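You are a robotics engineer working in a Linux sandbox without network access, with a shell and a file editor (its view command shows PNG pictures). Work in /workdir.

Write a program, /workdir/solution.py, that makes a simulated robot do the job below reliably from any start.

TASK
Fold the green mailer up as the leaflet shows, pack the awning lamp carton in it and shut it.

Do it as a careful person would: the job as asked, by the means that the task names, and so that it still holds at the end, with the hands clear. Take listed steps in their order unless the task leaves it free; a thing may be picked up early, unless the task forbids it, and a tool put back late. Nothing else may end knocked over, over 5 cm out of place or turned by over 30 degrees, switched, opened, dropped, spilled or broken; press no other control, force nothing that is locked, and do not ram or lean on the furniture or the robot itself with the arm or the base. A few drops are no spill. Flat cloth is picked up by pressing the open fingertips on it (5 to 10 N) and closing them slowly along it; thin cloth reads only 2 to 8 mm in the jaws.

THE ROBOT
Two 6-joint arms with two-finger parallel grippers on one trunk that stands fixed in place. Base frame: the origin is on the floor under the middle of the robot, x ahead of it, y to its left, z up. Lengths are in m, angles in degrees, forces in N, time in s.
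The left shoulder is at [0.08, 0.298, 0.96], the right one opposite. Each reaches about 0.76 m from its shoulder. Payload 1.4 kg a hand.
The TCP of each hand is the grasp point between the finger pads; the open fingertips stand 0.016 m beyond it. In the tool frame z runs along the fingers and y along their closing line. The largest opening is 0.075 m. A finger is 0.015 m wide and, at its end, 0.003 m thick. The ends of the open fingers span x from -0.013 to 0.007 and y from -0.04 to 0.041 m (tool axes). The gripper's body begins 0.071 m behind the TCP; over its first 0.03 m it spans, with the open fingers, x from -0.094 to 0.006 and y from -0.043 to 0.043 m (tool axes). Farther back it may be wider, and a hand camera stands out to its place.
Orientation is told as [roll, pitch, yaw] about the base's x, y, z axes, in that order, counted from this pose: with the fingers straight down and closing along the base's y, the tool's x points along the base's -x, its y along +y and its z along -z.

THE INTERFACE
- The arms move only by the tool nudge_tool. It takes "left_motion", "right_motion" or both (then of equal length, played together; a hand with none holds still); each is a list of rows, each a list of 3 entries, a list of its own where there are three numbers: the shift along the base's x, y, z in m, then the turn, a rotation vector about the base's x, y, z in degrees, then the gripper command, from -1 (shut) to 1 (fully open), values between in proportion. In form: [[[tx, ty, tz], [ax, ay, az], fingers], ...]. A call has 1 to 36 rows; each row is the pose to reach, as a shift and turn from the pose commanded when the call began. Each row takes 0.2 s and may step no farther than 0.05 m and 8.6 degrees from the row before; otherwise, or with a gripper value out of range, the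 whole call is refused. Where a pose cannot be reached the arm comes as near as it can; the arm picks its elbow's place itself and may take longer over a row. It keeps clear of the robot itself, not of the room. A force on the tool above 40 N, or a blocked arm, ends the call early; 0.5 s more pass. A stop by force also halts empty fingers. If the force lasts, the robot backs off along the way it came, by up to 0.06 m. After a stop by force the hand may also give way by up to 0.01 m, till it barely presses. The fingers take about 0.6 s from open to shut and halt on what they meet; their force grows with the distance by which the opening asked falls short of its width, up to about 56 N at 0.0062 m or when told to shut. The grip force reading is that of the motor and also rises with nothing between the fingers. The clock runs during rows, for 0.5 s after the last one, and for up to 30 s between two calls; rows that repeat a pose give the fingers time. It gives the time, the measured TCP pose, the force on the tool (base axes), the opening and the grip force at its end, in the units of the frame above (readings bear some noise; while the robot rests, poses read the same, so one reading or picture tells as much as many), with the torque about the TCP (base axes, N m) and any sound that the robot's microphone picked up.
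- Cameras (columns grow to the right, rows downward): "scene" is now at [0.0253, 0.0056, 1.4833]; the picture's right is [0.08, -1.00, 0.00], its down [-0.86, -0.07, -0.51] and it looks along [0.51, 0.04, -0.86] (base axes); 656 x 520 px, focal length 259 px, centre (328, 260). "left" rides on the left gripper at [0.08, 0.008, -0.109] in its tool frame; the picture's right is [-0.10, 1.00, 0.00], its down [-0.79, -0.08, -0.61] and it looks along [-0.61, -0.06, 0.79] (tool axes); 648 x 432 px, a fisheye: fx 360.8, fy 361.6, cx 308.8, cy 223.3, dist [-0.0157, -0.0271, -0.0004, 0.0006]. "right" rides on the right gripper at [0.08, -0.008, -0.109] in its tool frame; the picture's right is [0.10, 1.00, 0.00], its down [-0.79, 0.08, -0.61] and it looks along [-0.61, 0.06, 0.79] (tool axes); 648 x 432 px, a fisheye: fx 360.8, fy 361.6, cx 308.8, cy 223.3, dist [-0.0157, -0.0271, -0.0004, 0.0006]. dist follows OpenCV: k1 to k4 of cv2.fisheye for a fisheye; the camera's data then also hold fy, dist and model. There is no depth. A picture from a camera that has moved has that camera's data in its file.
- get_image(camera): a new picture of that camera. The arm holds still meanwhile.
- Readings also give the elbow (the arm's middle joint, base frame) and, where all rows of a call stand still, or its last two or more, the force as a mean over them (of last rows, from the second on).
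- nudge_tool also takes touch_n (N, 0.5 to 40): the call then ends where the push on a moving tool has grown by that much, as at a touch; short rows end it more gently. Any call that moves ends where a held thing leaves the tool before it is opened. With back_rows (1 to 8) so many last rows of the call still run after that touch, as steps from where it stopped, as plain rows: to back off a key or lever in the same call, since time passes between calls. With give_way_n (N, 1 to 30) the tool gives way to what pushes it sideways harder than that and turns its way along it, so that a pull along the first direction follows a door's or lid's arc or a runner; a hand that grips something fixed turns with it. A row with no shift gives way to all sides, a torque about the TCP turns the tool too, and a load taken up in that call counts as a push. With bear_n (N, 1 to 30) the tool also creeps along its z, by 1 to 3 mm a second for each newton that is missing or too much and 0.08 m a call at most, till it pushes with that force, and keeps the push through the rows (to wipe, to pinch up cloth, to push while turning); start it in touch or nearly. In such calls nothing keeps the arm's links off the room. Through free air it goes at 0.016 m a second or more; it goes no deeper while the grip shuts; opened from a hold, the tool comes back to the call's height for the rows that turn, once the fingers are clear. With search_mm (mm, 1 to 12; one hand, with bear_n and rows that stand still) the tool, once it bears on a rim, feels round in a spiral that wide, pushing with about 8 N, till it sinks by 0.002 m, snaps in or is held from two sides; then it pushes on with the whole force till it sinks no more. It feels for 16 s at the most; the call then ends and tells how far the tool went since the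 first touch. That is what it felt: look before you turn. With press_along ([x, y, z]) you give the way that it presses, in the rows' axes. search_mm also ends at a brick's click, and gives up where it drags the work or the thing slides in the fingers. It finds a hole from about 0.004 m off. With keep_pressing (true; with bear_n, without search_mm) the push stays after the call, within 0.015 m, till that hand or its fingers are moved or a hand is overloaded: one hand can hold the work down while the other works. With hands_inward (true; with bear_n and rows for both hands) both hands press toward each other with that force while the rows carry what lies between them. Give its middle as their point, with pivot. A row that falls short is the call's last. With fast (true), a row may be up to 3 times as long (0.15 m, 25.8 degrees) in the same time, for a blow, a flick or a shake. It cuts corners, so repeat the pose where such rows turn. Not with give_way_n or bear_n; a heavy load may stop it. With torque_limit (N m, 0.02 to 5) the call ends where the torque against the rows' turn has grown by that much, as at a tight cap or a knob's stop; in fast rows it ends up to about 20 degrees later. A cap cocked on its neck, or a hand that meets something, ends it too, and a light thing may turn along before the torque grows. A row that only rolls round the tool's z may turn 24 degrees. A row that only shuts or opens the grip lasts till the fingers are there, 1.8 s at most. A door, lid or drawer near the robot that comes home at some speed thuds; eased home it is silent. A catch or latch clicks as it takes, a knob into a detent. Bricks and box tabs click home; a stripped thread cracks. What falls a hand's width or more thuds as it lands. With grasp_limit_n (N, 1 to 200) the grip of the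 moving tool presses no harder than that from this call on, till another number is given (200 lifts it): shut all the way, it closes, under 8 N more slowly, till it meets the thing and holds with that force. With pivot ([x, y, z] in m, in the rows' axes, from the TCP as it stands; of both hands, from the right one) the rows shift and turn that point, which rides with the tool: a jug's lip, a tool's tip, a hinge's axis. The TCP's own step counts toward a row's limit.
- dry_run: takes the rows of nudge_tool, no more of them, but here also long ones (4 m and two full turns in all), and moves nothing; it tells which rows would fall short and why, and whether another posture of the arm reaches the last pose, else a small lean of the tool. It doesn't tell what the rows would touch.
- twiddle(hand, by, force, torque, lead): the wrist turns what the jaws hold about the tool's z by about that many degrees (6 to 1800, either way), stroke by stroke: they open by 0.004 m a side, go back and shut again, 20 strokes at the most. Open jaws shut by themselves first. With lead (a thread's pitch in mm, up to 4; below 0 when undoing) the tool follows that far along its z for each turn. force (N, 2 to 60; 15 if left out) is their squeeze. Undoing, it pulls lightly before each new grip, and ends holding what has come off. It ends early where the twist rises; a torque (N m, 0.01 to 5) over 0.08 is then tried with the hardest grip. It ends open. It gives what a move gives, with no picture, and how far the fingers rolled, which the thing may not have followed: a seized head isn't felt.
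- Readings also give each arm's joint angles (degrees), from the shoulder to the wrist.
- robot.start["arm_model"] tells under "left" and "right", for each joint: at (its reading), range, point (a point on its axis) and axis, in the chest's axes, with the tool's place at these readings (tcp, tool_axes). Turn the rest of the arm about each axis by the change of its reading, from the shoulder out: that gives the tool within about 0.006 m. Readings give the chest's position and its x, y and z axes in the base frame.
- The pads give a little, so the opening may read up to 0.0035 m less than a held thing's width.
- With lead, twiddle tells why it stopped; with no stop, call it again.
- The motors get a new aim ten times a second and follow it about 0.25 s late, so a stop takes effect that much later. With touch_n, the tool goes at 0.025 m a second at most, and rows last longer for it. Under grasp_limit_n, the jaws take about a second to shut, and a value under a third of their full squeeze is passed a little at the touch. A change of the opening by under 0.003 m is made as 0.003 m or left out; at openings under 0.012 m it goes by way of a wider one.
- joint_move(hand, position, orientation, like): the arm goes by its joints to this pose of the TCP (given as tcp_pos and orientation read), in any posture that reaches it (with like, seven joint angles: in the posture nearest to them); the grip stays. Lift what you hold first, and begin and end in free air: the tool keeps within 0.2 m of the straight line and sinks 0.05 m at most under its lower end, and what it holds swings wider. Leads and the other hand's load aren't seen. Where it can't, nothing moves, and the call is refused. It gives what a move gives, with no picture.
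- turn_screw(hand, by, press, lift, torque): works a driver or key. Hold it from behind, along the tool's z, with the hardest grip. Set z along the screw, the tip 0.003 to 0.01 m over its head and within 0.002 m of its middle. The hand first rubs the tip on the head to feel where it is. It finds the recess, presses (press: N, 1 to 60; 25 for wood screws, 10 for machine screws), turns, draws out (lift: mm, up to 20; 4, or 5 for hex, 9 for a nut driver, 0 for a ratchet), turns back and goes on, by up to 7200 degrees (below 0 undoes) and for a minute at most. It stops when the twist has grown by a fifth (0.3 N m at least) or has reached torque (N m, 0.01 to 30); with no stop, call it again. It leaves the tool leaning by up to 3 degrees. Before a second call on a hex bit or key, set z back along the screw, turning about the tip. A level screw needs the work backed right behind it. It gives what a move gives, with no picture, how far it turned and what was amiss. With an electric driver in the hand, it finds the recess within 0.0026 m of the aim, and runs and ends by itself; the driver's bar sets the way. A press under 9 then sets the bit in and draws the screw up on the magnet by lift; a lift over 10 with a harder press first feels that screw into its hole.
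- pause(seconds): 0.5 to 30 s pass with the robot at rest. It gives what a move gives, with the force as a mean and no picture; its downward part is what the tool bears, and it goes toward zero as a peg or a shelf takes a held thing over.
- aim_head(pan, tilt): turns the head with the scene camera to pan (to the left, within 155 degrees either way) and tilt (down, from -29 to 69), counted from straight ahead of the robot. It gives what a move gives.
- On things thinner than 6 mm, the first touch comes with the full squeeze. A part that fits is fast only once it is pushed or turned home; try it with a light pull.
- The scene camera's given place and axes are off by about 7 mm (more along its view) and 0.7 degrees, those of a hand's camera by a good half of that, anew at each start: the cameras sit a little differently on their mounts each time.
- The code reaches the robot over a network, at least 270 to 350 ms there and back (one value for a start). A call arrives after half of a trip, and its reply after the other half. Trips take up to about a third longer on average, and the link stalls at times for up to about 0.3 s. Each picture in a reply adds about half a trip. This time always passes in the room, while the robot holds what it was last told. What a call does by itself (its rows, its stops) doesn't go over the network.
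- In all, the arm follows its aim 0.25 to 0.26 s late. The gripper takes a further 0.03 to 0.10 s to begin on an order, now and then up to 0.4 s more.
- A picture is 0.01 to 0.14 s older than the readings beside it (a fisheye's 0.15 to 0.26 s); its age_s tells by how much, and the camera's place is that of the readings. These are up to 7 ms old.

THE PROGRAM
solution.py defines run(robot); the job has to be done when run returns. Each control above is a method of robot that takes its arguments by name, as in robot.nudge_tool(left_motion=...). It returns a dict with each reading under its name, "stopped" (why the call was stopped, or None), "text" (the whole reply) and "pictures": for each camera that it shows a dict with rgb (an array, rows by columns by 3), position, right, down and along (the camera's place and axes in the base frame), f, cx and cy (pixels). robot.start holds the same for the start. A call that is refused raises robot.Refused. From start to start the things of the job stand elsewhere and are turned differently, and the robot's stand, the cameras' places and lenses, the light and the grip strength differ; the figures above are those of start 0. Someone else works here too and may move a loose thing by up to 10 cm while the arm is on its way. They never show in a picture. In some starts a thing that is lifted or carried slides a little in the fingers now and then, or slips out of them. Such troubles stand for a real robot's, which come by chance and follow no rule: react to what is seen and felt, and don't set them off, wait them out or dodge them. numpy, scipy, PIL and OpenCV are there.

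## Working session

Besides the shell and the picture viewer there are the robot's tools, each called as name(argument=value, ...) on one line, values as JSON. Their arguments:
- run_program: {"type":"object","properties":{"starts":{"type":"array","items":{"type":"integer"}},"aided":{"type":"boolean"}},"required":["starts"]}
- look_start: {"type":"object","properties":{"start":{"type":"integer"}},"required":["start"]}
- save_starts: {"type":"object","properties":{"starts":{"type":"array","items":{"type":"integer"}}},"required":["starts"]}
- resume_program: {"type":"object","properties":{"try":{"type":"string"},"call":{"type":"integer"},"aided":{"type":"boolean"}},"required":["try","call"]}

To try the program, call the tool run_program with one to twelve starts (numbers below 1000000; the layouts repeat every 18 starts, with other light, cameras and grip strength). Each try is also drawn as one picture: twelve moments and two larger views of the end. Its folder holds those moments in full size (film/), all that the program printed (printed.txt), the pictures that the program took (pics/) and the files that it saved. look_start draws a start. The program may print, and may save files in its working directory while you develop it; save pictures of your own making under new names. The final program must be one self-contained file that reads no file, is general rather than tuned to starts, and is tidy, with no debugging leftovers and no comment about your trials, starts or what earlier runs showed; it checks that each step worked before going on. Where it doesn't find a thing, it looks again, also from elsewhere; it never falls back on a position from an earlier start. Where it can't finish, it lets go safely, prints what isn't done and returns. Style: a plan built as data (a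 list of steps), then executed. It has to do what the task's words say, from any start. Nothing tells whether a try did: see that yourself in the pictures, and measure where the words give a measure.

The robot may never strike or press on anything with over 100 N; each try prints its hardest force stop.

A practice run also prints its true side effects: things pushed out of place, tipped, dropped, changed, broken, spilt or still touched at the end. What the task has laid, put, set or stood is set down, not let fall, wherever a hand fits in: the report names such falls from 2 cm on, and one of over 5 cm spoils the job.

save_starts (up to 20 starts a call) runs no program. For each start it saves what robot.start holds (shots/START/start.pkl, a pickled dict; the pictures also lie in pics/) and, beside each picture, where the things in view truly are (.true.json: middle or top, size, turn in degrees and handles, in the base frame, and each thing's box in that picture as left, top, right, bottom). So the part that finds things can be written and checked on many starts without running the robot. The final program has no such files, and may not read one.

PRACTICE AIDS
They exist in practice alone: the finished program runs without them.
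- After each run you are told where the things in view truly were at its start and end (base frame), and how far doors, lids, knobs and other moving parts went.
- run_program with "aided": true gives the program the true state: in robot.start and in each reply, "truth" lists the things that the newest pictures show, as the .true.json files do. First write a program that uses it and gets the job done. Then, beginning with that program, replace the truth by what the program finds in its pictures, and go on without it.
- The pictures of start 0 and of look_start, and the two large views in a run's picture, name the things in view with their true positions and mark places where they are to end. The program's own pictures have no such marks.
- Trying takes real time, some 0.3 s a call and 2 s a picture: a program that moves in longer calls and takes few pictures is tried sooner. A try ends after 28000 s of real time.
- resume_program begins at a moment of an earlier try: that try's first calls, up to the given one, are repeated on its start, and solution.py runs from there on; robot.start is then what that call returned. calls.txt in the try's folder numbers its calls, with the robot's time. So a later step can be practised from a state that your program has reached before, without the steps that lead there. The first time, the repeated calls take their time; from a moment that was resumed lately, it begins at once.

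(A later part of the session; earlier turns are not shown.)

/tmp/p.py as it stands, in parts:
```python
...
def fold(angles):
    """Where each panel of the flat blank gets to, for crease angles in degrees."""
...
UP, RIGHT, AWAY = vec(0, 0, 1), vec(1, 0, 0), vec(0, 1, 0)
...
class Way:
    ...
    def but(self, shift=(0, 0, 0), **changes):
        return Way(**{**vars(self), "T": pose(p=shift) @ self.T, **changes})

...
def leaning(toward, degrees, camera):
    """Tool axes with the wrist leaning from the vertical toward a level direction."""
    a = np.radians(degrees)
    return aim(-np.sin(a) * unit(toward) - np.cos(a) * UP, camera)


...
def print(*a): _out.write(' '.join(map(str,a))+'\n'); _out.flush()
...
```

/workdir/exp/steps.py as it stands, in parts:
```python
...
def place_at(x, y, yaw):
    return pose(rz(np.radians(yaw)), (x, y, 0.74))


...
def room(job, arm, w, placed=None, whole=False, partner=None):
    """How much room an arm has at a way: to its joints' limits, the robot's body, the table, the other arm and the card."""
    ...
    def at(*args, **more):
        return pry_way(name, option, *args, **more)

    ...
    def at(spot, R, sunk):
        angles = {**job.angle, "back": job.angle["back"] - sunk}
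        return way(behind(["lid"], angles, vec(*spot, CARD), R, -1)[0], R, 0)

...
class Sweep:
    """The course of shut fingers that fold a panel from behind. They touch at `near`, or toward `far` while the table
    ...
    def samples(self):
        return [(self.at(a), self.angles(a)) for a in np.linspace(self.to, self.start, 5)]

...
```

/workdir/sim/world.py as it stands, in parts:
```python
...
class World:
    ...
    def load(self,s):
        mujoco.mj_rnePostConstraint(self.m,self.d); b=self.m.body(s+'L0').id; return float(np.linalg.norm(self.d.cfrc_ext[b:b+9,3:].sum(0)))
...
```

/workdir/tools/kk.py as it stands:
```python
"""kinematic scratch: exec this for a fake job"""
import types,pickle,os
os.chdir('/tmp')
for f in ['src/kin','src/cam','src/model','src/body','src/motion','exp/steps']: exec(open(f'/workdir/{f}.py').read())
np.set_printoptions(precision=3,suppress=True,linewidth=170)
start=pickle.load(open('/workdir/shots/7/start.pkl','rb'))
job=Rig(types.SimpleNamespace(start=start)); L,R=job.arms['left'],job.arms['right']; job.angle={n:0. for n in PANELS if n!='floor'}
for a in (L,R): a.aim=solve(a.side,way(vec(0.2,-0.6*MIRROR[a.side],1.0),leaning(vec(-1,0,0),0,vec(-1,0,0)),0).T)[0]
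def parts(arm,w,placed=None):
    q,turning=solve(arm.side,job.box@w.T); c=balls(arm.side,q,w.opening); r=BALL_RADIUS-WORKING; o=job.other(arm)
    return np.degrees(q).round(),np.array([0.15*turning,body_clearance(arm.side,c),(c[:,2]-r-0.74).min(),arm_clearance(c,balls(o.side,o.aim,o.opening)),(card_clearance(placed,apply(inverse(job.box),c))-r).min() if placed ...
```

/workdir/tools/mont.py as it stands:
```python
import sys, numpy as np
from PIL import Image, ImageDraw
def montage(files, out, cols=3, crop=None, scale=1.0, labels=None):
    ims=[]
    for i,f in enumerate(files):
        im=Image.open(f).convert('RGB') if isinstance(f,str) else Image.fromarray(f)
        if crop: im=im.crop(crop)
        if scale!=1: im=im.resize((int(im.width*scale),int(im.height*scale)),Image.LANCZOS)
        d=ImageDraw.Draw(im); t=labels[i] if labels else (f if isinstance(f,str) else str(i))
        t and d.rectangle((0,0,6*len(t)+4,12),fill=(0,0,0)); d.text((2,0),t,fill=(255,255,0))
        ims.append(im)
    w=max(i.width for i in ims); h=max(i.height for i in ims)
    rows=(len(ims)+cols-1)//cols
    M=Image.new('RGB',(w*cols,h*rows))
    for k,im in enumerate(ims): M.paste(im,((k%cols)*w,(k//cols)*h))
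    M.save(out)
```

```bash
cd /workdir; cat sim/world.py sim/run.py; cat src/kin.py
```

```text
"""Stand-in for the robot and the mailer, for developing motions."""
import pickle,json,os,copy,mujoco
from scipy.spatial import ConvexHull
for f in ['kin','cam','model','body']: exec(open(f'/workdir/src/{f}.py').read())
KP=vec(75,75,75,13,13,10); BAND=np.radians([0.4,0.88,0.95,1.05,0.95,1.0])
LONG={'front':'front wall','back':'back wall','lid':'lid','flap':'tuck flap'}
for s in SIDES: LONG.update({s+' front ear':s+' front ear',s+' back ear':s+' back ear',s+' outer':s+' outer wall',s+' top':s+' wall top',s+' inner':s+' inner wall',s+' wing':s+' lid wing'})
LENGTH={'front':.21,'back':.21,'lid':.193,'flap':.185,'ear':.058,'outer':.133,'top':.127,'inner':.127,'wing':.12}
def S(a): return ' '.join(f'{x:.6g}' for x in np.ravel(a))
def slab(rows): return np.array([(x,y,z) for z,x0,x1,y0,y1 in rows for x in (x0,x1) for y in (y0,y1)])
def boxv(c,h): return np.array(c)+np.array([(a,b,d) for a in(-1,1) for b in(-1,1) for d in(-1,1)])*h
def cyl(a,b,r,n=10):
    a,b=vec(*a),vec(*b); R=aim(b-a,(0.3,0.9,0.2)); ring=np.array([R@vec(np.cos(t),np.sin(t),0)*r for t in np.arange(n)*2*np.pi/n]); return np.vstack([a+ring,b+ring])
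FINGER=[slab([(0.016,-.0076,.006,0,.0025),(-.0111,-.026,.006,0,.0073)]),slab([(-.0111,-.026,.006,.0002,.0073),(-.033,-.045,.006,.0008,.016)]),slab([(-.033,-.045,.006,.0008,.016),(-.055,-.075,.006,.001,.025),(-.07,-.094,.006,.001,.027)])]
def layout(i):
    T={}
    for c in ['scene','left','right']:
        for t in json.load(open(f'/workdir/shots/{i%18}/pics/000_{c}.true.json'))['things']: T[t['name']]=t
    return T
class World:
    class Refused(Exception): pass
    def __init__(self,start,aided=True,seed=None,place=None,angles={},**par):
        rng=self.rng=np.random.default_rng(start if seed is None else seed); self.aided=aided
        P=self.P=dict(k=rng.uniform(.8,1.3),mu_f=rng.uniform(.48,.62),mu_c=rng.uniform(.42,.5),neg=-175,limit=175,sett=rng.uniform(.58,.6),offs=1.0,imp=10,noslip=3,click=12,mass=0.48); P.update(par)
        self.start0=pickle.load(open(f'/workdir/shots/{start%18}/start.pkl','rb')); L=layout(start)
        m=L['green mailer']; x,y,yaw=place or (*m['centre'][:2],m['yaw']); self.meshes=[]; self.look={}
        def geom(name,V,colour,attr): self.meshes.append(f'<mesh name="{name}" vertex="{S(V)}"/>'); self.look[name]=(V,colour); return f'<geom name="{name}" type="mesh" mesh="{name}" {attr}/>'
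        def panel(n):
            parent,pt,ax,outline=PANELS[n]; o=np.array(outline); V=np.array([(*p,z) for p in o for z in (0,CARD)])
            area=abs(np.sum(o[:,0]*np.roll(o[:,1],-1)-o[:,1]*np.roll(o[:,0],-1)))/2
            j=f'<joint name="{n}" pos="{S((*pt,CARD/2))}" axis="{S((*ax,0))}" range="{P["neg"]} {P["limit"]}" armature="2e-5" solreflimit="0.005 1" solimpfriction="0.99 0.99 0.001"/>' if parent else '<freejoint name="floor"/>'
            at='' if parent else f'pos="{x} {y} 0.7401" euler="0 0 {yaw}"'
            return f'<body name="{n}" {at}>'+j+geom(n,V,(62,128,78),f'mass="{area*P["mass"]}" friction="{P["mu_c"]}" contype="1" conaffinity="1"')+''.join(panel(c) for c in PANELS if PANELS[c][0]==n)+'</body>'
        def arm(s):
            bit=2 if s=='left' else 4; A=f'contype="{bit}" conaffinity="{7-bit}" mass="0.001" priority="1" friction="0.5"'; dark=(38,38,40); k=[0]
            def g(V,a=A,c=dark): k[0]+=1; return geom(f'{s}{k[0]}',V,c,a)
            def J(i,pos,ax,mass): return f'<body name="{s}L{i}" pos="{S(pos)}" gravcomp="1"><inertial pos="0 0 0" mass="{mass}" diaginertia="1e-3 1e-3 1e-3"/><joint name="{s}J{i}" axis="{ax}" armature="{0.05 if i<3 else 0.01}" damping="{KP[i]*0.09}" frictionloss="{KP[i]*BAND[i]}" solimpfriction="0.999 0.999 0.001" solreffriction="0.005 1"/>'
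            F=''.join(f'<body name="{s}F{i}" gravcomp="1"><inertial pos="0 0 0" mass="0.05" diaginertia="2e-5 2e-5 2e-5"/><joint name="{s}F{i}" type="slide" axis="0 {sg} 0" range="-0.002 0.0375" armature="0.3" damping="30"/>'+''.join(g(V*(1,sg,1),A.replace('"0.5"',f'"{P["mu_f"]} 0.003" condim="4"')) for V in FINGER)+'</body>' for i,sg in enumerate((1,-1)))
            hand=g(boxv((-.044,0,-.08),(.05,.043,.01)))+g(cyl((-.044,0,-.09),(-.044,0,-.195),.03))+g(boxv((-.083,0,-.101),(.014,.012,.011)))+g(boxv((.035,0,-.119),(.05,.006,.005)))+g(boxv((.092,-.008*MIRROR[s],-.121),(.011,.011,.011)))
            return (J(0,arm_base(s),'0 0 1',1)+J(1,(.02,0,0),'0 1 0',1)+g(cyl((0,0,0),(0,0,.264),.04),'contype="0" conaffinity="0"',(230,225,220))+J(2,(0,0,.264),'0 1 0',.8)+g(cyl((0,0,0),(.22,0,.05),.035),A,(230,225,220))
                +J(3,(.245,0,.06),'0 1 0',.5)+g(cyl((0,-.035,0),(0,.035,0),.03))+g(cyl((.04,0,-.074),(.092,0,-.074),.029))+J(4,(0,0,-.074),'-1 0 0',.3)+J(5,(0,0,0),'0 0 -1',.3)
                +f'<body name="{s}T" pos="{S(DOWN@WRIST_TO_TCP)}" quat="0 0 1 0" gravcomp="1"><inertial pos="-0.04 0 -0.1" mass="0.3" diaginertia="5e-4 5e-4 5e-4"/>'+hand+F+'</body>'*7)
        def loose(n,t,half,mass,col): return f'<body name="{n}" pos="{t["centre"][0]} {t["centre"][1]} {0.7435+half[2]}" euler="0 0 {t["yaw"]}"><freejoint name="{n}"/>'+geom(n,boxv((0,0,0),half),col,f'mass="{mass}" friction="0.5"')+'</body>'
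        things=loose('carton',L['awning lamp carton'],(.065,.026,.016),.08,(225,200,60))
        if 'drill bit' in L: things+=loose('bit',L['drill bit'],(.052,.003,.003),.02,(90,70,40))
        self.look['table']=(boxv((.5,.05,.72),(.42,.7,.02)),(205,168,120)); self.look['platform']=(boxv((-.05,0,.825),(.195,.42,.027)),(50,50,52))
        foot={**{k:.62 for k in (5,6,8,9,11,14)},10:.64,**{k:.66 for k in (7,12,13,16)},1:2}.get(start%18,.73); self.foot=foot
        things+=geom('leaflet',boxv((.002,0,.15),(.002,.3,.15))@ry(np.radians(30)).T+(foot,.2,.74),(235,235,228),'friction="0.4" contype="1" conaffinity="7"')
        bodies=panel('floor')+arm('left')+arm('right')
        xml=f'''<mujoco><option timestep="0.002" cone="elliptic" impratio="{P['imp']}" integrator="implicitfast" noslip_iterations="{P['noslip']}"><flag multiccd="enable"/></option>
<default><geom solref="0.005 1" solimp="0.95 0.99 0.001"/></default><asset>{''.join(self.meshes)}</asset><worldbody><geom name="table" type="plane" size="2 2 0.1" pos="0 0 0.74" friction="{P['mu_c']}"/>{bodies}{things}</worldbody>
<contact>{''.join(f'<pair geom1="table" geom2="{s}{k}" friction="1 1 0.003 0.0001 0.0001" solref="0.005 1" solimp="0.95 0.99 0.001"/>' for s in SIDES for k in (1,4))}{''.join(f'<exclude body1="{s} outer" body2="{s} inner"/>' for s in SIDES)}</contact>
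<equality>{'<weld body1="floor" solref="0.01 1"/>' if P.get('weld') else ''}{''.join(f'<joint joint1="{s}F0" joint2="{s}F1" solref="0.005 1" solimp="0.99 0.999 0.001"/>' for s in SIDES)}</equality>
<actuator>{''.join(f'<position joint="{s}J{i}" kp="{KP[i]}"/>' for s in SIDES for i in range(6))}{''.join(f'<position joint="{s}F{i}" kp="18000" forcelimited="true" forcerange="-56 56"/>' for s in SIDES for i in range(2))}</actuator></mujoco>'''
        m=self.m=mujoco.MjModel.from_xml_string(xml); d=self.d=mujoco.MjData(m)
        a=m.joint('floor').dofadr[0]; m.dof_armature[a:a+6]=P.get('arm',1)*vec(.15,.15,.15,1e-3,1e-3,1e-3); mujoco.mj_setConst(m,d)
        self.names=[n for n in PANELS if n!='floor']; self.jid=np.array([m.joint(n).id for n in self.names]); self.qa=m.jnt_qposadr[self.jid]; da=m.jnt_dofadr[self.jid]
        self.K=np.array([LENGTH[n.split()[-1]]*(P.get('kk',1.4) if ' ' not in n else 1) for n in self.names])*P['k']; m.jnt_stiffness[self.jid]=self.K; m.dof_damping[da]=self.K*0.03; m.dof_frictionloss[da]=self.K*np.radians(P.get('band',2.5))
        self.set=np.zeros(len(self.names)); self.latched={s:False for s in SIDES}
        for n,a in angles.items(): i=self.names.index(n); d.qpos[self.qa[i]]=self.set[i]=np.radians(a)
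        self.aq={s:m.joint(s+'J0').qposadr[0] for s in SIDES}; self.cmd={}; self.aim={}; self.goal={}; self.grip={}; self.limit={}; self.gpos={}; self.dq={}; self.wob={}; self.mount={}; self.camerr={}
        for k,s in enumerate(SIDES):
            self.dq[s]=np.radians(rng.normal(0,1,6)*[1,.7,.9,1.8,2.5,3])*P['offs']; self.wob[s]=rng.normal(0,1,(6,6))*np.radians(.25)*P['offs']
            self.cmd[s]=read_pose(self.start0,s); q=self.q0=solve(s,self.cmd[s])[0]; self.aim[s]=q.copy(); self.goal[s]=q.copy(); d.qpos[self.aq[s]:self.aq[s]+6]=q+self.off(s,q); d.qpos[self.aq[s]+6:self.aq[s]+8]=.0375
            self.grip[s]=self.gpos[s]=.075; self.limit[s]=56
            self.mount[s]=inverse(self.cmd[s])@View(self.start0['pictures'][s]).T; self.camerr[s]=pose(turn(rng.normal(0,.004,3)*P['offs']),rng.normal(0,.002,3)*P['offs'])
        self.camerr['scene']=pose(turn(rng.normal(0,.007,3)*P['offs']),rng.normal(0,.004,3)*P['offs']); self.head=list(self.start0['head pan, tilt']); self.sceneT=View(self.start0['pictures']['scene']).T
        self.events=[]; self.film=[]; self.rays={}; self.calls=0; self.hard=0; self.touched=set(); self.sound=[]; self.ontick=None; self.peak=np.zeros(len(self.names))
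        self.planes={}
        for n,(V,c) in self.look.items(): e=np.unique(ConvexHull(V).equations.round(6),axis=0); self.planes[n]=(e,V.mean(0),np.linalg.norm(V-V.mean(0),axis=1).max(),vec(*c))
        self.wait(0.3); self.d.time=0; self.origin={n:self.body(n) for n in ('carton','bit') if n in self.look}
        self.start=self.reply(None); self.start['pictures']={c:self.picture(c) for c in ('scene','left','right')}
    def off(self,s,q): return self.dq[s]+self.wob[s]@np.sin(q)
    def body(self,n): b=self.d.body(n); return pose(b.xmat.reshape(3,3),b.xpos)
    def q(self,s): t=self.d.qpos[self.aq[s]:self.aq[s]+6]; return t-self.off(s,t-self.dq[s])
    def opening(self,s): return float(self.d.qpos[self.aq[s]+6:self.aq[s]+8].sum())
    def angles(self): return dict(zip(self.names,np.degrees(self.d.qpos[self.qa])))
    def tick(self):
        m,d=self.m,self.d; th=d.qpos[self.qa]; y=np.radians(15); c=self.P['sett']; self.peak=np.maximum(self.peak,th)
        self.set=np.where(th>y,np.maximum(self.set,c*(th-y)),np.where(th<-y,np.minimum(self.set,c*(th+y)),self.set))
        back=np.radians(18); self.set=np.where(self.set>0,np.minimum(self.set,np.maximum(th+back,0)),np.maximum(self.set,np.minimum(th-back,0)))
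        m.qpos_spring[self.qa]=self.set
        for n,a in self.P.get('pin',{}).items(): i=self.names.index(n); m.qpos_spring[self.qa[i]]=np.radians(a); m.jnt_stiffness[self.jid[i]]=6
        for k,s in enumerate(SIDES):
            ii=[self.names.index(f'{s} {n}') for n in ('outer','top','inner')]; a=np.degrees(th[ii])
            if not self.latched[s] and abs(a[0]-90)<self.P['click'] and abs(a.sum()-270)<self.P['click']*.7: self.latched[s]=True; m.jnt_stiffness[self.jid[ii]]=8; self.sound.append('click'); self.note(s+' click')
            if self.latched[s]: m.qpos_spring[self.qa[ii]]=np.pi/2
            self.aim[s]+=(self.goal[s]-self.aim[s])*0.13; d.ctrl[6*k:6*k+6]=self.aim[s]+self.off(s,self.aim[s])
            lim=self.limit[s]; w=self.opening(s); want=self.grip[s]-(0.0062 if self.grip[s]<1e-4 else 0); rate=0.02*(0.125 if lim>=56 or want>self.gpos[s] else 0.075 if lim>=8 else 0.025)
            self.gpos[s]=max(self.gpos[s]+np.clip(want-self.gpos[s],-rate,rate),w-0.0065); d.ctrl[12+2*k:14+2*k]=self.gpos[s]/2; m.actuator_forcerange[12+2*k:14+2*k]=(-min(lim,56),56)
        mujoco.mj_step(m,d,10)
        if self.ontick: self.ontick(self)
        if getattr(self,'cut',None) and round(d.time/0.02)%self.cut[0]==0: self.section(*self.cut[1:])
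    def wait(self,t):
        for _ in range(int(round(t/0.02))): self.tick()
    def note(self,t): self.events.append(f'{self.d.time:.0f}s call {self.calls}: {t}')
    def wrench(self,s): q=self.q(s); J=jacobian(s,q); return -np.linalg.solve(J@J.T+1e-5*np.eye(6),J@(KP*(self.aim[s]-q)))
    def load(self,s):
        mujoco.mj_rnePostConstraint(self.m,self.d); b=self.m.body(s+'L0').id; return float(np.linalg.norm(self.d.cfrc_ext[b:b+9,3:].sum(0)))
    def contacts(self):
        out={}; f=np.zeros(6)
        for i,c in enumerate(self.d.contact):
            a,b=sorted((self.m.geom(c.geom1).name,self.m.geom(c.geom2).name)); mujoco.mj_contactForce(self.m,self.d,i,f)
            if f[0]>0.02: out[a,b]=out.get((a,b),0)+f[0]
        return out
    def reply(self,stopped,text=''):
        r=dict(stopped=stopped,text=text+' '.join(self.sound),time_s=round(self.d.time,1)); self.sound=[]; r['head pan, tilt']=list(self.head)
        for k,s in enumerate(SIDES):
            q=self.q(s); T=forward(s,q); W=self.wrench(s); g=MIRROR[s]; a=np.degrees(q)
            r.update({s+'_tcp_pos':T[:3,3].round(4).tolist(),s+'_orientation':Rotation.from_matrix(T[:3,:3]@DOWN).as_euler('xyz',degrees=True).round(1).tolist(),s+'_wrist_force':W[:3].round(1).tolist(),s+'_moment':W[3:].round(2).tolist(),
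                s+'_opening':round(max(0,self.opening(s)),4),s+'_gripper_force':round(max(0,-self.d.actuator_force[12+2*k]),1),s+'_joint angles':np.round([g*a[0],a[1],0,a[2]+90,a[3]+90,g*a[4]+90,g*a[5]],1).tolist()})
        if self.aided:
            def thing(n,T,h): return dict(name=n,centre=apply(T,(0,0,h)).tolist(),yaw=np.degrees(np.arctan2(T[1,0],T[0,0])),tilt=round(np.degrees(np.arccos(min(1,T[2,2])))))
            r['truth']=[thing('green mailer',self.body('floor'),CARD/2),thing('awning lamp carton',self.body('carton'),0)]+[dict(name='green mailer '+LONG[n],now=round(a,1)) for n,a in self.angles().items()]
        r['pictures']={}; return r
    def shortfall(self,P,G):
        Q={}
        for s in SIDES:
            Q[s],room=solve(s,P[s])
            if room<-0.003: return Q,f'{s}: out of reach {np.degrees(Q[s]).round()}'
        B={s:balls(s,Q[s],G[s]) for s in SIDES}
        for s in SIDES:
            if body_clearance(s,B[s])<0: return Q,f"{s}: the arm would meet the robot's body"
        return Q,('the arm would meet the other arm' if arm_clearance(B['left'],B['right'])<-0.005 else None)
    def nudge_tool(self,left_motion=None,right_motion=None,grasp_limit_n=None):
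        M={s:r for s,r in zip(SIDES,(left_motion,right_motion)) if r}; n=len(next(iter(M.values()))); self.calls+=1
        assert 1<=n<=36 and all(len(r)==n for r in M.values())
        C=dict(self.cmd); rows={s:[pose(turn(np.radians(a))@C[s][:3,:3],C[s][:3,3]+t) for t,a,g in r] for s,r in M.items()}
        for s in M:
            for A,B in zip([C[s]]+rows[s],rows[s]):
                dd,a=gap(A,B)
                if dd>0.0501 or a>np.radians(8.61): raise self.Refused('row too long')
            if any(abs(g)>1 for _,_,g in M[s]): raise self.Refused('gripper value')
            if grasp_limit_n: self.limit[s]=grasp_limit_n
        self.wait(0.18); stopped=None; text=''; short=[]; G0={s:self.opening(s) for s in SIDES}
        for i in range(n):
            P={s:rows[s][i] if s in M else C[s] for s in SIDES}; only=all(gap(P[s],self.cmd[s])[0]<1e-6 and gap(P[s],self.cmd[s])[1]<1e-5 for s in M); changed=False
            for s in M: g=(M[s][i][2]+1)*0.0375; changed|=abs(g-self.grip[s])>1e-4; self.grip[s]=g
            Q,why=self.shortfall(P,G0)
            if why:
                short.append(i+1); reason=why
                Q={s:np.clip(Q[s],JOINT_LOW,JOINT_HIGH) if 'reach' in why and s in Q else self.goal[s] for s in SIDES}; P={s:forward(s,Q[s]) if s in M else P[s] for s in SIDES}
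            A=dict(self.goal); self.cmd=P; steps=max(10,int(max(np.abs(Q[s]-A[s]).max() for s in M)/0.025))
            for k in range(steps+(80 if only and changed else 0)):
                if k>=steps and all(abs(self.d.qvel[self.m.joint(s+'F0').dofadr[0]])<0.003 for s in M): break
                for s in M: self.goal[s]=A[s]+(Q[s]-A[s])*min(1,(k+1)/steps)
                self.tick()
                if k%5==4:
                    for s in M:
                        F=self.load(s); lag=gap(forward(s,self.aim[s]),forward(s,self.q(s)))[0]; slow=np.abs(self.d.qvel[self.m.joint(s+'J0').dofadr[0]:][:6]).max()<0.2; self.hard=max(self.hard,F); self.lag=max(getattr(self,'lag',0),lag); F=min(F,np.linalg.norm(self.wrench(s)[:3])+5)
                        if F>38 or (slow and np.abs(self.aim[s]-self.q(s)).max()>0.265): stopped=f'stopped in row {i+1} ({s}): {F:.0f} N, lag {lag:.3f} '+' '.join(f'{a}|{b}:{f:.0f}' for (a,b),f in sorted(self.contacts().items(),key=lambda x:-x[1])[:5]).replace('left','L').replace('right','R')+f' W{self.wrench(s).round(1)}'
                    if stopped: break
            if stopped:
                self.note(stopped)
                for s in SIDES: self.goal[s]=self.q(s); self.cmd[s]=forward(s,self.goal[s])
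                break
            if short: break
        if short: text=''.join(f"{s} hand out of reach, approached as far as the arm can: rows {', '.join(map(str,short))} ({reason})\n" for s in M)
        self.wait(0.5); r=self.reply(stopped,text+(stopped or '')); self.wait(0.18); return r
    def pause(self,seconds):
        self.calls+=1; self.wait(min(seconds,3)+0.35); self.d.time+=max(0,seconds-3); th=self.d.qpos[self.qa]
        if seconds>3: c=(self.P['sett']+0.075*min(1,seconds/30))*(th-np.radians(15)); self.set=np.where((th>0.3)&(self.set>0),np.maximum(self.set,c),self.set)
        return self.reply(None)
    def aim_head(self,pan,tilt):
        self.calls+=1; H=lambda p,t: pose(rz(np.radians(p))@ry(np.radians(t)),(0,0,1.51)); self.sceneT=H(pan,tilt)@inverse(H(*self.head))@self.sceneT; self.head=[pan,tilt]; self.wait(1); return self.reply(None)
    def get_image(self,camera): self.calls+=1; self.wait(0.25); r={k:v for k,v in self.reply(None).items() if k in('truth','text','stopped')}; r['pictures']={camera:self.picture(camera)}; self.wait(0.25); return r
    def picture(self,c):
        p=dict(self.start0['pictures'][c]); T=self.sceneT if c=='scene' else forward(c,self.q(c))@self.mount[c]; p.update(position=T[:3,3],right=T[:3,0],down=T[:3,1],along=T[:3,2])
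        if c not in self.rays: h,w=p['rgb'].shape[:2]; self.rays[c]=View(p).rays(np.dstack(np.meshgrid(np.arange(w),np.arange(h)))).astype(np.float32)
        if self.P.get('blind'): p['rgb']=p['rgb']*0; return p
        p['rgb']=self.render((T if c=='scene' else self.body(c+'T')@self.mount[c])@self.camerr[c],self.rays[c],hide=(c+'10',c+'11') if c!='scene' else ()); return p
    def render(self,T,rays,hide=()):
        h,w=rays.shape[:2]; D=rays.reshape(-1,3); depth=np.full(len(D),9,np.float32); img=np.full((len(D),3),150,np.float32); sun=unit((-.3,.35,1))
        coarse=rays[4::8,4::8]; cell=(np.minimum(np.arange(h)//8,coarse.shape[0]-1)[:,None]*coarse.shape[1]+np.minimum(np.arange(w)//8,coarse.shape[1]-1)).ravel(); coarse=coarse.reshape(-1,3)
        def cast(d,n,b):
            a=d@n.T; t=b/np.where(np.abs(a)<1e-9,1e-9,a); enter=np.where(a<0,t,-9); k=enter.argmax(1); t0=enter[np.arange(len(k)),k]; return t0,k,(t0<np.where(a>=0,t,9).min(1))&(t0>0.004)
        for name,(e,c,r,col) in self.planes.items():
            if name in hide: continue
            B=np.eye(4) if name in('table','platform') else self.body(self.m.body(self.m.geom(name).bodyid[0]).name); C=inverse(B)@T
            n=(e[:,:3]@C[:3,:3]).astype(np.float32); b=(-e[:,3]-e[:,:3]@C[:3,3]).astype(np.float32); far=np.linalg.norm(c-C[:3,3])+r
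            fat=b+np.float32(far*0.03); idx=np.flatnonzero((cast(coarse,n,fat)[2]|(fat.min()>-0.005))[cell])
            if not len(idx): continue
            t,k,hit=cast(D[idx],n,b); hit&=t<depth[idx]; N=e[:,:3]@B[:3,:3].T
            depth[idx[hit]]=t[hit]; img[idx[hit]]=(col*(0.55+0.45*np.maximum(N@sun,0)+0.1*N[:,0]**2)[:,None])[k[hit]]
        return np.clip(cv2.GaussianBlur(img.reshape(h,w,3),(0,0),0.7),0,255).astype(np.uint8)
    def shot(self,eye=(-.35,-.45,.4),size=(330,250),f=420,at=(0,0.03,0.05)):
        B=self.body('floor'); B=pose(rz(np.arctan2(B[1,0],B[0,0])),(B[0,3],B[1,3],.74)); e=apply(B,eye); R=aim(apply(B,at)-e,(0,0,-1))@rz(-np.pi/2)
        X,Y=np.meshgrid(np.arange(size[0])-size[0]/2,np.arange(size[1])-size[1]/2); rays=np.dstack([X/f,Y/f,np.ones_like(X)]); rays/=np.linalg.norm(rays,axis=2,keepdims=True)
        return self.render(pose(R,e),rays.astype(np.float32),hide=('platform','left12','left13','right12','right13'))
    def section(self,axis,centre,sides,names,scale=900):
        """cross-section sketch: axis 0 = u-z, 1 = v-z"""
        B=self.body('floor'); B=inverse(pose(rz(np.arctan2(B[1,0],B[0,0])),(B[0,3],B[1,3],.74))); w,h=190,170; img=np.full((h,w,3),255,np.uint8)
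        def px(P): return np.column_stack([(P[:,axis]-centre)*scale+w/2,h-8-P[:,2]*scale])
        def draw(V,c): cv2.polylines(img,[cv2.convexHull(np.int32(px(V)*8))],True,c,1,cv2.LINE_AA,3)
        cv2.line(img,(0,h-8),(w,h-8),(150,110,60))
        for n in names: draw(apply(B@self.body(n),self.look[n][0]),(0,130,0) if 'ear' not in n else (230,150,0))
        for s in sides:
            for k in range(1,8):
                g=self.m.geom(f'{s}{k}'); draw(apply(B@self.body(self.m.body(g.bodyid[0]).name),self.look[g.name][0]),(0,0,0))
            a=self.job_.arms[s] if hasattr(self,'job_') else None
        C=self.contacts(); t=[f"{a.replace('right','R').replace('left','L')[:9]}|{b.replace('right','R').replace('left','L')[:9]} {f:.0f}" for (a,b),f in sorted(C.items(),key=lambda x:-x[1]) if f>0.8 and 'table' not in (a,b)][:3]
        for i,x in enumerate([f'{self.d.time:.1f}']+t): cv2.putText(img,x,(2,9+10*i),cv2.FONT_HERSHEY_PLAIN,0.75,(200,0,0))
        self.cuts=getattr(self,'cuts',[])+[img]
"""usage: run.py prog.py start [k=v ...]"""
import sys,time,os
sys.path[:0]=['/workdir/sim','/workdir/tools']
from world import *
from mont import montage
def trial(prog,start,out=None,extra={},**par):
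    W=World(start,**par); out=out or f'/tmp/sim{start}'; os.makedirs(out,exist_ok=True); src=open(prog).read(); os.chdir(out)
    G={'SIM':W,**extra}; exec(compile(src,prog,'exec'),G); W.job=G['run'](W); return W,G
if __name__=='__main__':
    par={k:(v if k in('st','arm') else eval(v)) for k,v in (a.split('=',1) for a in sys.argv[3:])}; t=time.time(); par.setdefault('film',1); par.setdefault('blind',1); keep=par.pop('keep',20)
    if 'st' in par: par['angles']=json.load(open('/workdir/sim/states.json'))[str(par.pop('st'))]
    W,G=trial(os.path.abspath(sys.argv[1]),int(sys.argv[2]),**par)
    print(open('log.txt').read()); print('sim',round(W.d.time),'real',round(time.time()-t),{k:round(v,2) for k,v in W.P.items() if k in('k','mu_f','mu_c','sett')})
    if W.film: montage([f for _,f in W.film][-keep:],'/workdir/out/film.png',cols=4,labels=[l for l,_ in W.film][-keep:])
    if getattr(W,'cuts',None): montage(W.cuts[-35:],'/workdir/out/cut.png',cols=7,labels=['']*35)
import time

import cv2
import numpy as np
from scipy import ndimage
from scipy.optimize import least_squares
from scipy.spatial.transform import Rotation

SIDES = ("left", "right")
MIRROR = {"left": -1.0, "right": 1.0}
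DOWN = np.diag([-1.0, 1.0, -1.0])
WRIST_TO_TCP = np.array([0.044, 0.0, 0.1663])
UPPER_ARM, FOREARM, FOREARM_BEND, WRIST_LINK = 0.264, np.hypot(0.245, 0.06), np.arctan2(0.06, 0.245), 0.074
JOINT_LOW = np.radians([-148, -88, -88, -178, -88, -118])
JOINT_HIGH = np.radians([148, 118, 85, -2, 88, 118])


def vec(*values):
    return np.array(values, float)


def unit(v):
    return np.asarray(v, float) / np.linalg.norm(v)


def rx(a):
    c, s = np.cos(a), np.sin(a)
    return np.array([[1, 0, 0], [0, c, -s], [0, s, c]])


def ry(a):
    c, s = np.cos(a), np.sin(a)
    return np.array([[c, 0, s], [0, 1, 0], [-s, 0, c]])


def rz(a):
    c, s = np.cos(a), np.sin(a)
    return np.array([[c, -s, 0], [s, c, 0], [0, 0, 1]])


def turn(rotvec):
    return cv2.Rodrigues(np.asarray(rotvec, float))[0]


def rotvec(R):
    return Rotation.from_matrix(R).as_rotvec()


def pose(R=np.eye(3), p=(0, 0, 0)):
    T = np.eye(4)
    T[:3, :3], T[:3, 3] = R, p
    return T


def inverse(T):
    return pose(T[:3, :3].T, -T[:3, :3].T @ T[:3, 3])


def apply(T, points):
    return np.asarray(points, float) @ T[:3, :3].T + T[:3, 3]


def blend(A, B, t):
    return pose(turn(t * rotvec(B[:3, :3] @ A[:3, :3].T)) @ A[:3, :3], (1 - t) * A[:3, 3] + t * B[:3, 3])


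def gap(A, B):
    """Distance and angle between two poses."""
    return np.linalg.norm(A[:3, 3] - B[:3, 3]), np.linalg.norm(rotvec(B[:3, :3] @ A[:3, :3].T))


def arm_base(side):
    return vec(0.06, -0.3 * MIRROR[side], 0.96)


def chain(side, q):
    """Tool pose, and a point on and the direction of each joint's axis."""
    R0 = rz(q[0])
    R1, R2, R3 = R0 @ ry(q[1]), R0 @ ry(q[1] + q[2]), R0 @ ry(q[1] + q[2] + q[3])
    R4 = R3 @ rx(-q[4])
    R5 = R4 @ rz(-q[5]) @ DOWN
    shoulder = arm_base(side) + 0.02 * R0[:, 0]
    elbow = shoulder + UPPER_ARM * R1[:, 2]
    wrist = elbow + R2 @ vec(0.245, 0, 0.06)
    centre = wrist - WRIST_LINK * R3[:, 2]
    points = np.array([arm_base(side), shoulder, elbow, wrist, centre, centre])
    axes = np.array([R0[:, 2], R0[:, 1], R0[:, 1], R0[:, 1], -R3[:, 0], -R4[:, 2]])
    return pose(R5, centre + R5 @ WRIST_TO_TCP), points, axes


def forward(side, q):
    return chain(side, q)[0]


def jacobian(side, q):
    T, points, axes = chain(side, q)
    return np.vstack([np.cross(axes, T[:3, 3] - points).T, axes.T])


def solve(side, T):
    """Joint angles for a tool pose, and the room (rad) left to the nearest limit; below 0: out of reach."""
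    centre = T[:3, 3] - T[:3, :3] @ WRIST_TO_TCP - arm_base(side)
    yaw = np.arctan2(centre[1], centre[0])
    M = rz(-yaw) @ T[:3, :3] @ DOWN
    pitch = np.arctan2(M[0, 2], M[2, 2])
    swing = np.arcsin(np.clip(M[1, 2], -1, 1))
    roll = -np.arctan2(M[1, 0], M[1, 1])
    r = np.hypot(centre[0], centre[1]) - 0.02 + WRIST_LINK * np.sin(pitch)
    h = centre[2] + WRIST_LINK * np.cos(pitch)
    c = (r * r + h * h - UPPER_ARM ** 2 - FOREARM ** 2) / (2 * UPPER_ARM * FOREARM)
    bend = np.arccos(np.clip(c, -1, 1))
    shoulder = np.arctan2(r, h) - np.arctan2(FOREARM * np.sin(bend), UPPER_ARM + FOREARM * np.cos(bend))
    elbow = bend - np.pi / 2 + FOREARM_BEND
    q = vec(yaw, shoulder, elbow, pitch - shoulder - elbow, swing, roll)
    room = min((q - JOINT_LOW).min(), (JOINT_HIGH - q).min(), bend - 0.25 if c < 1 else 0.75 - c)
    return q, room


def read_pose(reply, side):
    R = Rotation.from_euler("xyz", reply[side + "_orientation"], degrees=True).as_matrix() @ DOWN
    return pose(R, reply[side + "_tcp_pos"])


def read_joints(reply, side):
    a, s = np.radians(reply[side + "_joint angles"]), MIRROR[side]
    return vec(s * a[0], a[1], a[3] - np.pi / 2, a[4] - np.pi / 2, s * (a[5] - np.pi / 2), s * a[6])


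def aim(pointing, back):
    """Tool axes: z along `pointing`, x (the camera's side) as near to `back` as can be."""
    z = unit(pointing)
    x = unit(np.asarray(back, float) - np.dot(back, z) * z)
    return np.column_stack([x, np.cross(z, x), z])
```

```bash
cd /workdir; cat sim/states.json | head -c 1500; echo; cat > /tmp/k1.py <<'E'
SIM=None
exec(open('/workdir/tools/kk.py').read())
import json
job.angle.update(json.load(open('/workdir/sim/states.json'))['p'])
job.angle.update({'front':82,'left front ear':0,'left outer':0,'left top':0,'left inner':25})
for bx in (0.39,0.41):
  job.box=place_at(bx,.17,-90); a=L; g=-1
  for k in (0.6,1.2,2.5):
    for l0 in (15,27,37):
      for cn,c in (('out',a.out),('o-.5A',a.out-0.5*AWAY),('o-A',a.out-AWAY),('-A',-AWAY)):
        S=Sweep(job,('left front ear',),(g*0.152,-0.086),(g*0.166,-0.086),0,168,(leaning(k*a.out-AWAY,l0,c),leaning(a.out,15,c)))
        rs=[room(job,a,w,fold({**job.angle,**an})) for w,an in S.samples()]+[room(job,a,S.at(0).but(shift=0.018*S.aside+h*UP),fold(job.angle)) for h in (0,0.05)]
        print(bx,k,l0,cn,(np.array(rs)*1e3).round(), parts(a,S.at(0).but(shift=0.018*S.aside))[1])
E
python3 /tmp/k1.py
```

```text
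{"1": {"back": 48, "front": 16, "left back ear": 80, "right back ear": 92}, "2": {"back": 48, "front": 74, "left back ear": 80, "right back ear": 92}, "64": {"back": 48, "front": 64, "left back ear": 80, "right back ear": 92, "left front ear": 90, "right front ear": 90, "right inner": 14, "left inner": 14}, "74": {"back": 48, "front": 74, "left back ear": 80, "right back ear": 92, "left front ear": 90, "right front ear": 90, "right inner": 14, "left inner": 14}, "84": {"back": 48, "front": 84, "left back ear": 80, "right back ear": 92, "left front ear": 90, "right front ear": 90, "right inner": 14, "left inner": 14}, "r": {"back": 90, "front": 90, "left back ear": 90, "right back ear": 90, "left front ear": 90, "right front ear": 90, "right outer": 30, "right top": 52, "right inner": 16, "left outer": 30, "left top": 52, "left inner": 16}, "s": {"back": 48, "front": 82, "left back ear": 87, "right back ear": 90, "left front ear": 89, "right front ear": 89, "right inner": 14, "left inner": 14}, "w": {"left wing": 92, "right wing": 92, "left inner": 18, "right inner": 16}, "z": {"left wing": 92, "right wing": 92, "left inner": 18, "right inner": 16, "back": 30, "lid": -5}, "f": {"back": 44, "left back ear": 90, "right back ear": 91, "left inner": 20, "right inner": 16}, "p": {"back": 44, "front": 80, "left back ear": 90, "right back ear": 91, "left front ear": 90, "right front ear": 88, "left outer": 24, "left top": 28, "left inner": 24, "right outer": 20, "right top": 29, "rig
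0.39 0.6 15 out [13. 17. 11. 11.  9. 18. 58.] [0.05  0.051 0.065 0.652 9.   ]
0.39 0.6 15 o-.5A [21. 23. 14. 11. 10. 18. 58.] [0.055 0.039 0.067 0.654 9.   ]
0.39 0.6 15 o-A [23. 25. 19. 11. 10.  9. 37.] [0.059 0.009 0.068 0.657 9.   ]
0.39 0.6 15 -A [ 19.  20.  25.  20.  -4. -17.   9.] [ 0.07  -0.017  0.066  0.671  9.   ]
0.39 0.6 27 out [13. 16. 11. 13. 14. 15. 41.] [0.026 0.015 0.063 0.657 9.   ]
0.39 0.6 27 o-.5A [21. 23. 13. 14. 15. 23. 42.] [0.034 0.027 0.068 0.658 9.   ]
0.39 0.6 27 o-A [23. 24. 19. 14. 15.  2. 13.] [0.04  0.002 0.071 0.661 9.   ]
0.39 0.6 27 -A [ 19.  23.  25.  22. -12. -28.   5.] [ 0.055 -0.028  0.068  0.678  9.   ]
0.39 0.6 37 out [ 13.  14.  10.  14.  -4. -14.  20.] [ 0.007 -0.014  0.058  0.665  9.   ]
0.39 0.6 37 o-.5A [21. 22. 14. 15. 13.  2. 31.] [0.018 0.002 0.063 0.664 9.   ]
0.39 0.6 37 o-A [23. 23. 18. 15. 17.  1.  1.] [0.025 0.001 0.055 0.666 9.   ]
0.39 0.6 37 -A [ 19.  25.  25.  24. -19. -34. -12.] [ 0.043 -0.034  0.062  0.687  9.   ]
0.39 1.2 15 out [13. 18. 13. 12. 11. 19. 55.] [0.055 0.066 0.068 0.657 9.   ]
0.39 1.2 15 o-.5A [21. 24. 16. 12. 10. 17. 57.] [0.064 0.043 0.069 0.659 9.   ]
0.39 1.2 15 o-A [23. 25. 20. 11.  9. 13. 39.] [0.068 0.013 0.069 0.663 9.   ]
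0.39 1.2 15 -A [ 19.  19.  25.  20.   2. -11.  17.] [ 0.081 -0.011  0.063  0.68   9.   ]
0.39 1.2 27 out [13. 16. 13. 15. 15. 24. 29.] [0.029 0.048 0.068 0.667 9.   ]
0.39 1.2 27 o-.5A [21. 23. 16. 16. 15. 23. 47.] [0.054 0.042 0.072 0.669 9.   ]
0.39 1.2 27 o-A [23. 24. 21. 15. 16.  9. 17.] [0.061 0.009 0.072 0.674 9.   ]
0.39 1.2 27 -A [ 19.  22.  26.  23.  -5. -20.  18.] [ 0.076 -0.02   0.062  0.696  9.   ]
0.39 1.2 37 out [13. 15. 13. 17. 14. -1. -1.] [-0.001  0.037  0.062  0.679  9.   ]
0.39 1.2 37 o-.5A [21. 23. 16. 18. 18. 29. 46.] [0.049 0.046 0.055 0.681 9.   ]
0.39 1.2 37 o-A [23. 24. 21. 17. 21.  6.  6.] [0.057 0.006 0.053 0.687 9.   ]
0.39 1.2 37 -A [ 19.  24.  27.  25. -11. -26.   1.] [ 0.075 -0.026  0.059  0.715  9.   ]
0.39 2.5 15 out [13. 18. 13. 12. 11. 18. 50.] [0.05  0.075 0.07  0.661 9.   ]
0.39 2.5 15 o-.5A [21. 24. 17. 13.  9. 16. 56.] [0.075 0.048 0.069 0.664 9.   ]
0.39 2.5 15 o-A [23. 25. 21. 12.  7. 16. 42.] [0.078 0.016 0.066 0.669 9.   ]
0.39 2.5 15 -A [19. 18. 25. 20.  8. -4. 24.] [ 0.091 -0.004  0.06   0.687  9.   ]
0.39 2.5 27 out [13. 17. 15. 15. 16. 20. 20.] [0.02  0.069 0.071 0.678 9.   ]
0.39 2.5 27 o-.5A [21. 24. 18. 16. 13. 22. 53.] [0.076 0.049 0.072 0.681 9.   ]
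0.39 2.5 27 o-A [23. 25. 22. 17. 15. 15. 23.] [0.082 0.015 0.068 0.688 9.   ]
0.39 2.5 27 -A [ 19.  20.  26.  23.   4. -11.  29.] [ 0.097 -0.011  0.057  0.711  9.   ]
0.39 2.5 37 out [ 13.  17.  16.  18.   1. -12. -12.] [-0.012  0.061  0.059  0.697  9.   ]
0.39 2.5 37 o-.5A [21. 23. 19. 19. 19. 27. 53.] [0.074 0.053 0.052 0.702 9.   ]
0.39 2.5 37 o-A [23. 25. 23. 20. 19. 14. 14.] [0.089 0.014 0.058 0.71  9.   ]
0.39 2.5 37 -A [ 19.  22.  27.  24.   1. -15.  14.] [ 0.105 -0.015  0.052  0.736  9.   ]
0.41 0.6 15 out [13. 17. 11. 11.  9. 18. 58.] [0.062 0.071 0.065 0.653 9.   ]
0.41 0.6 15 o-.5A [21. 23. 14. 11. 10. 18. 58.] [0.067 0.059 0.067 0.655 9.   ]
0.41 0.6 15 o-A [23. 25. 19. 11. 10. 19. 50.] [0.07  0.029 0.068 0.658 9.   ]
0.41 0.6 15 -A [19. 20. 25. 20. 10.  1. 27.] [0.082 0.001 0.066 0.674 9.   ]
0.41 0.6 27 out [13. 16. 11. 13. 14. 25. 50.] [0.038 0.034 0.063 0.659 9.   ]
0.41 0.6 27 o-.5A [21. 23. 13. 14. 15. 23. 58.] [0.046 0.046 0.068 0.66  9.   ]
0.41 0.6 27 o-A [23. 24. 19. 14. 15. 22. 29.] [0.051 0.022 0.071 0.663 9.   ]
0.41 0.6 27 -A [19. 23. 25. 22.  8. -8. 12.] [ 0.066 -0.008  0.068  0.68   9.   ]
0.41 0.6 37 out [13. 14. 10. 14. 15.  4. 29.] [0.018 0.004 0.058 0.667 9.   ]
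0.41 0.6 37 o-.5A [21. 22. 14. 15. 17. 21. 40.] [0.028 0.021 0.063 0.666 9.   ]
0.41 0.6 37 o-A [23. 23. 18. 15. 18. 21. 21.] [0.035 0.021 0.055 0.669 9.   ]
0.41 0.6 37 -A [ 19.  25.  25.  24.   1. -14.  -9.] [ 0.053 -0.014  0.062  0.69   9.   ]
0.41 1.2 15 out [13. 18. 13. 12. 11. 19. 57.] [0.057 0.085 0.068 0.658 9.   ]
0.41 1.2 15 o-.5A [21. 24. 16. 12. 10. 17. 57.] [0.076 0.063 0.069 0.661 9.   ]
0.41 1.2 15 o-A [23. 25. 20. 11.  9. 19. 52.] [0.08  0.033 0.069 0.665 9.   ]
0.41 1.2 15 -A [19. 19. 25. 20.  9.  7. 35.] [0.093 0.007 0.063 0.682 9.   ]
0.41 1.2 27 out [13. 16. 13. 15. 15. 24. 33.] [0.033 0.067 0.068 0.669 9.   ]
0.41 1.2 27 o-.5A [21. 23. 16. 16. 15. 23. 62.] [0.065 0.061 0.072 0.671 9.   ]
0.41 1.2 27 o-A [23. 24. 21. 15. 16. 25. 34.] [0.072 0.029 0.072 0.677 9.   ]
0.41 1.2 27 -A [19. 22. 26. 23. 15. -0. 23.] [ 0.087 -0.     0.062  0.698  9.   ]
0.41 1.2 37 out [13. 15. 13. 17. 19.  7.  7.] [0.007 0.053 0.062 0.682 9.   ]
0.41 1.2 37 o-.5A [21. 23. 16. 18. 18. 29. 64.] [0.059 0.064 0.055 0.683 9.   ]
0.41 1.2 37 o-A [23. 24. 21. 17. 21. 26. 26.] [0.067 0.026 0.053 0.69  9.   ]
0.41 1.2 37 -A [19. 24. 27. 25.  9. -6.  5.] [ 0.085 -0.006  0.059  0.716  9.   ]
0.41 2.5 15 out [13. 18. 13. 12. 11. 18. 52.] [0.052 0.095 0.07  0.663 9.   ]
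0.41 2.5 15 o-.5A [21. 24. 17. 13.  9. 16. 56.] [0.087 0.068 0.069 0.666 9.   ]
0.41 2.5 15 o-A [23. 25. 21. 12.  7. 18. 53.] [0.09  0.036 0.066 0.671 9.   ]
0.41 2.5 15 -A [19. 18. 25. 20.  8. 13. 42.] [0.103 0.013 0.06  0.69  9.   ]
0.41 2.5 27 out [13. 17. 15. 15. 16. 22. 24.] [0.024 0.089 0.071 0.68  9.   ]
0.41 2.5 27 o-.5A [21. 24. 18. 16. 13. 22. 59.] [0.087 0.068 0.072 0.684 9.   ]
0.41 2.5 27 o-A [23. 25. 22. 17. 15. 23. 40.] [0.093 0.034 0.068 0.69  9.   ]
0.41 2.5 27 -A [19. 20. 26. 23. 15.  9. 36.] [0.108 0.009 0.057 0.713 9.   ]
0.41 2.5 37 out [13. 17. 16. 18.  7. -5. -5.] [-0.005  0.081  0.059  0.699  9.   ]
0.41 2.5 37 o-.5A [21. 23. 19. 19. 19. 27. 59.] [0.08  0.071 0.052 0.703 9.   ]
0.41 2.5 37 o-A [23. 25. 23. 20. 19. 26. 33.] [0.1   0.033 0.058 0.712 9.   ]
0.41 2.5 37 -A [19. 22. 27. 24. 19.  5. 22.] [0.115 0.005 0.052 0.737 9.   ]
```

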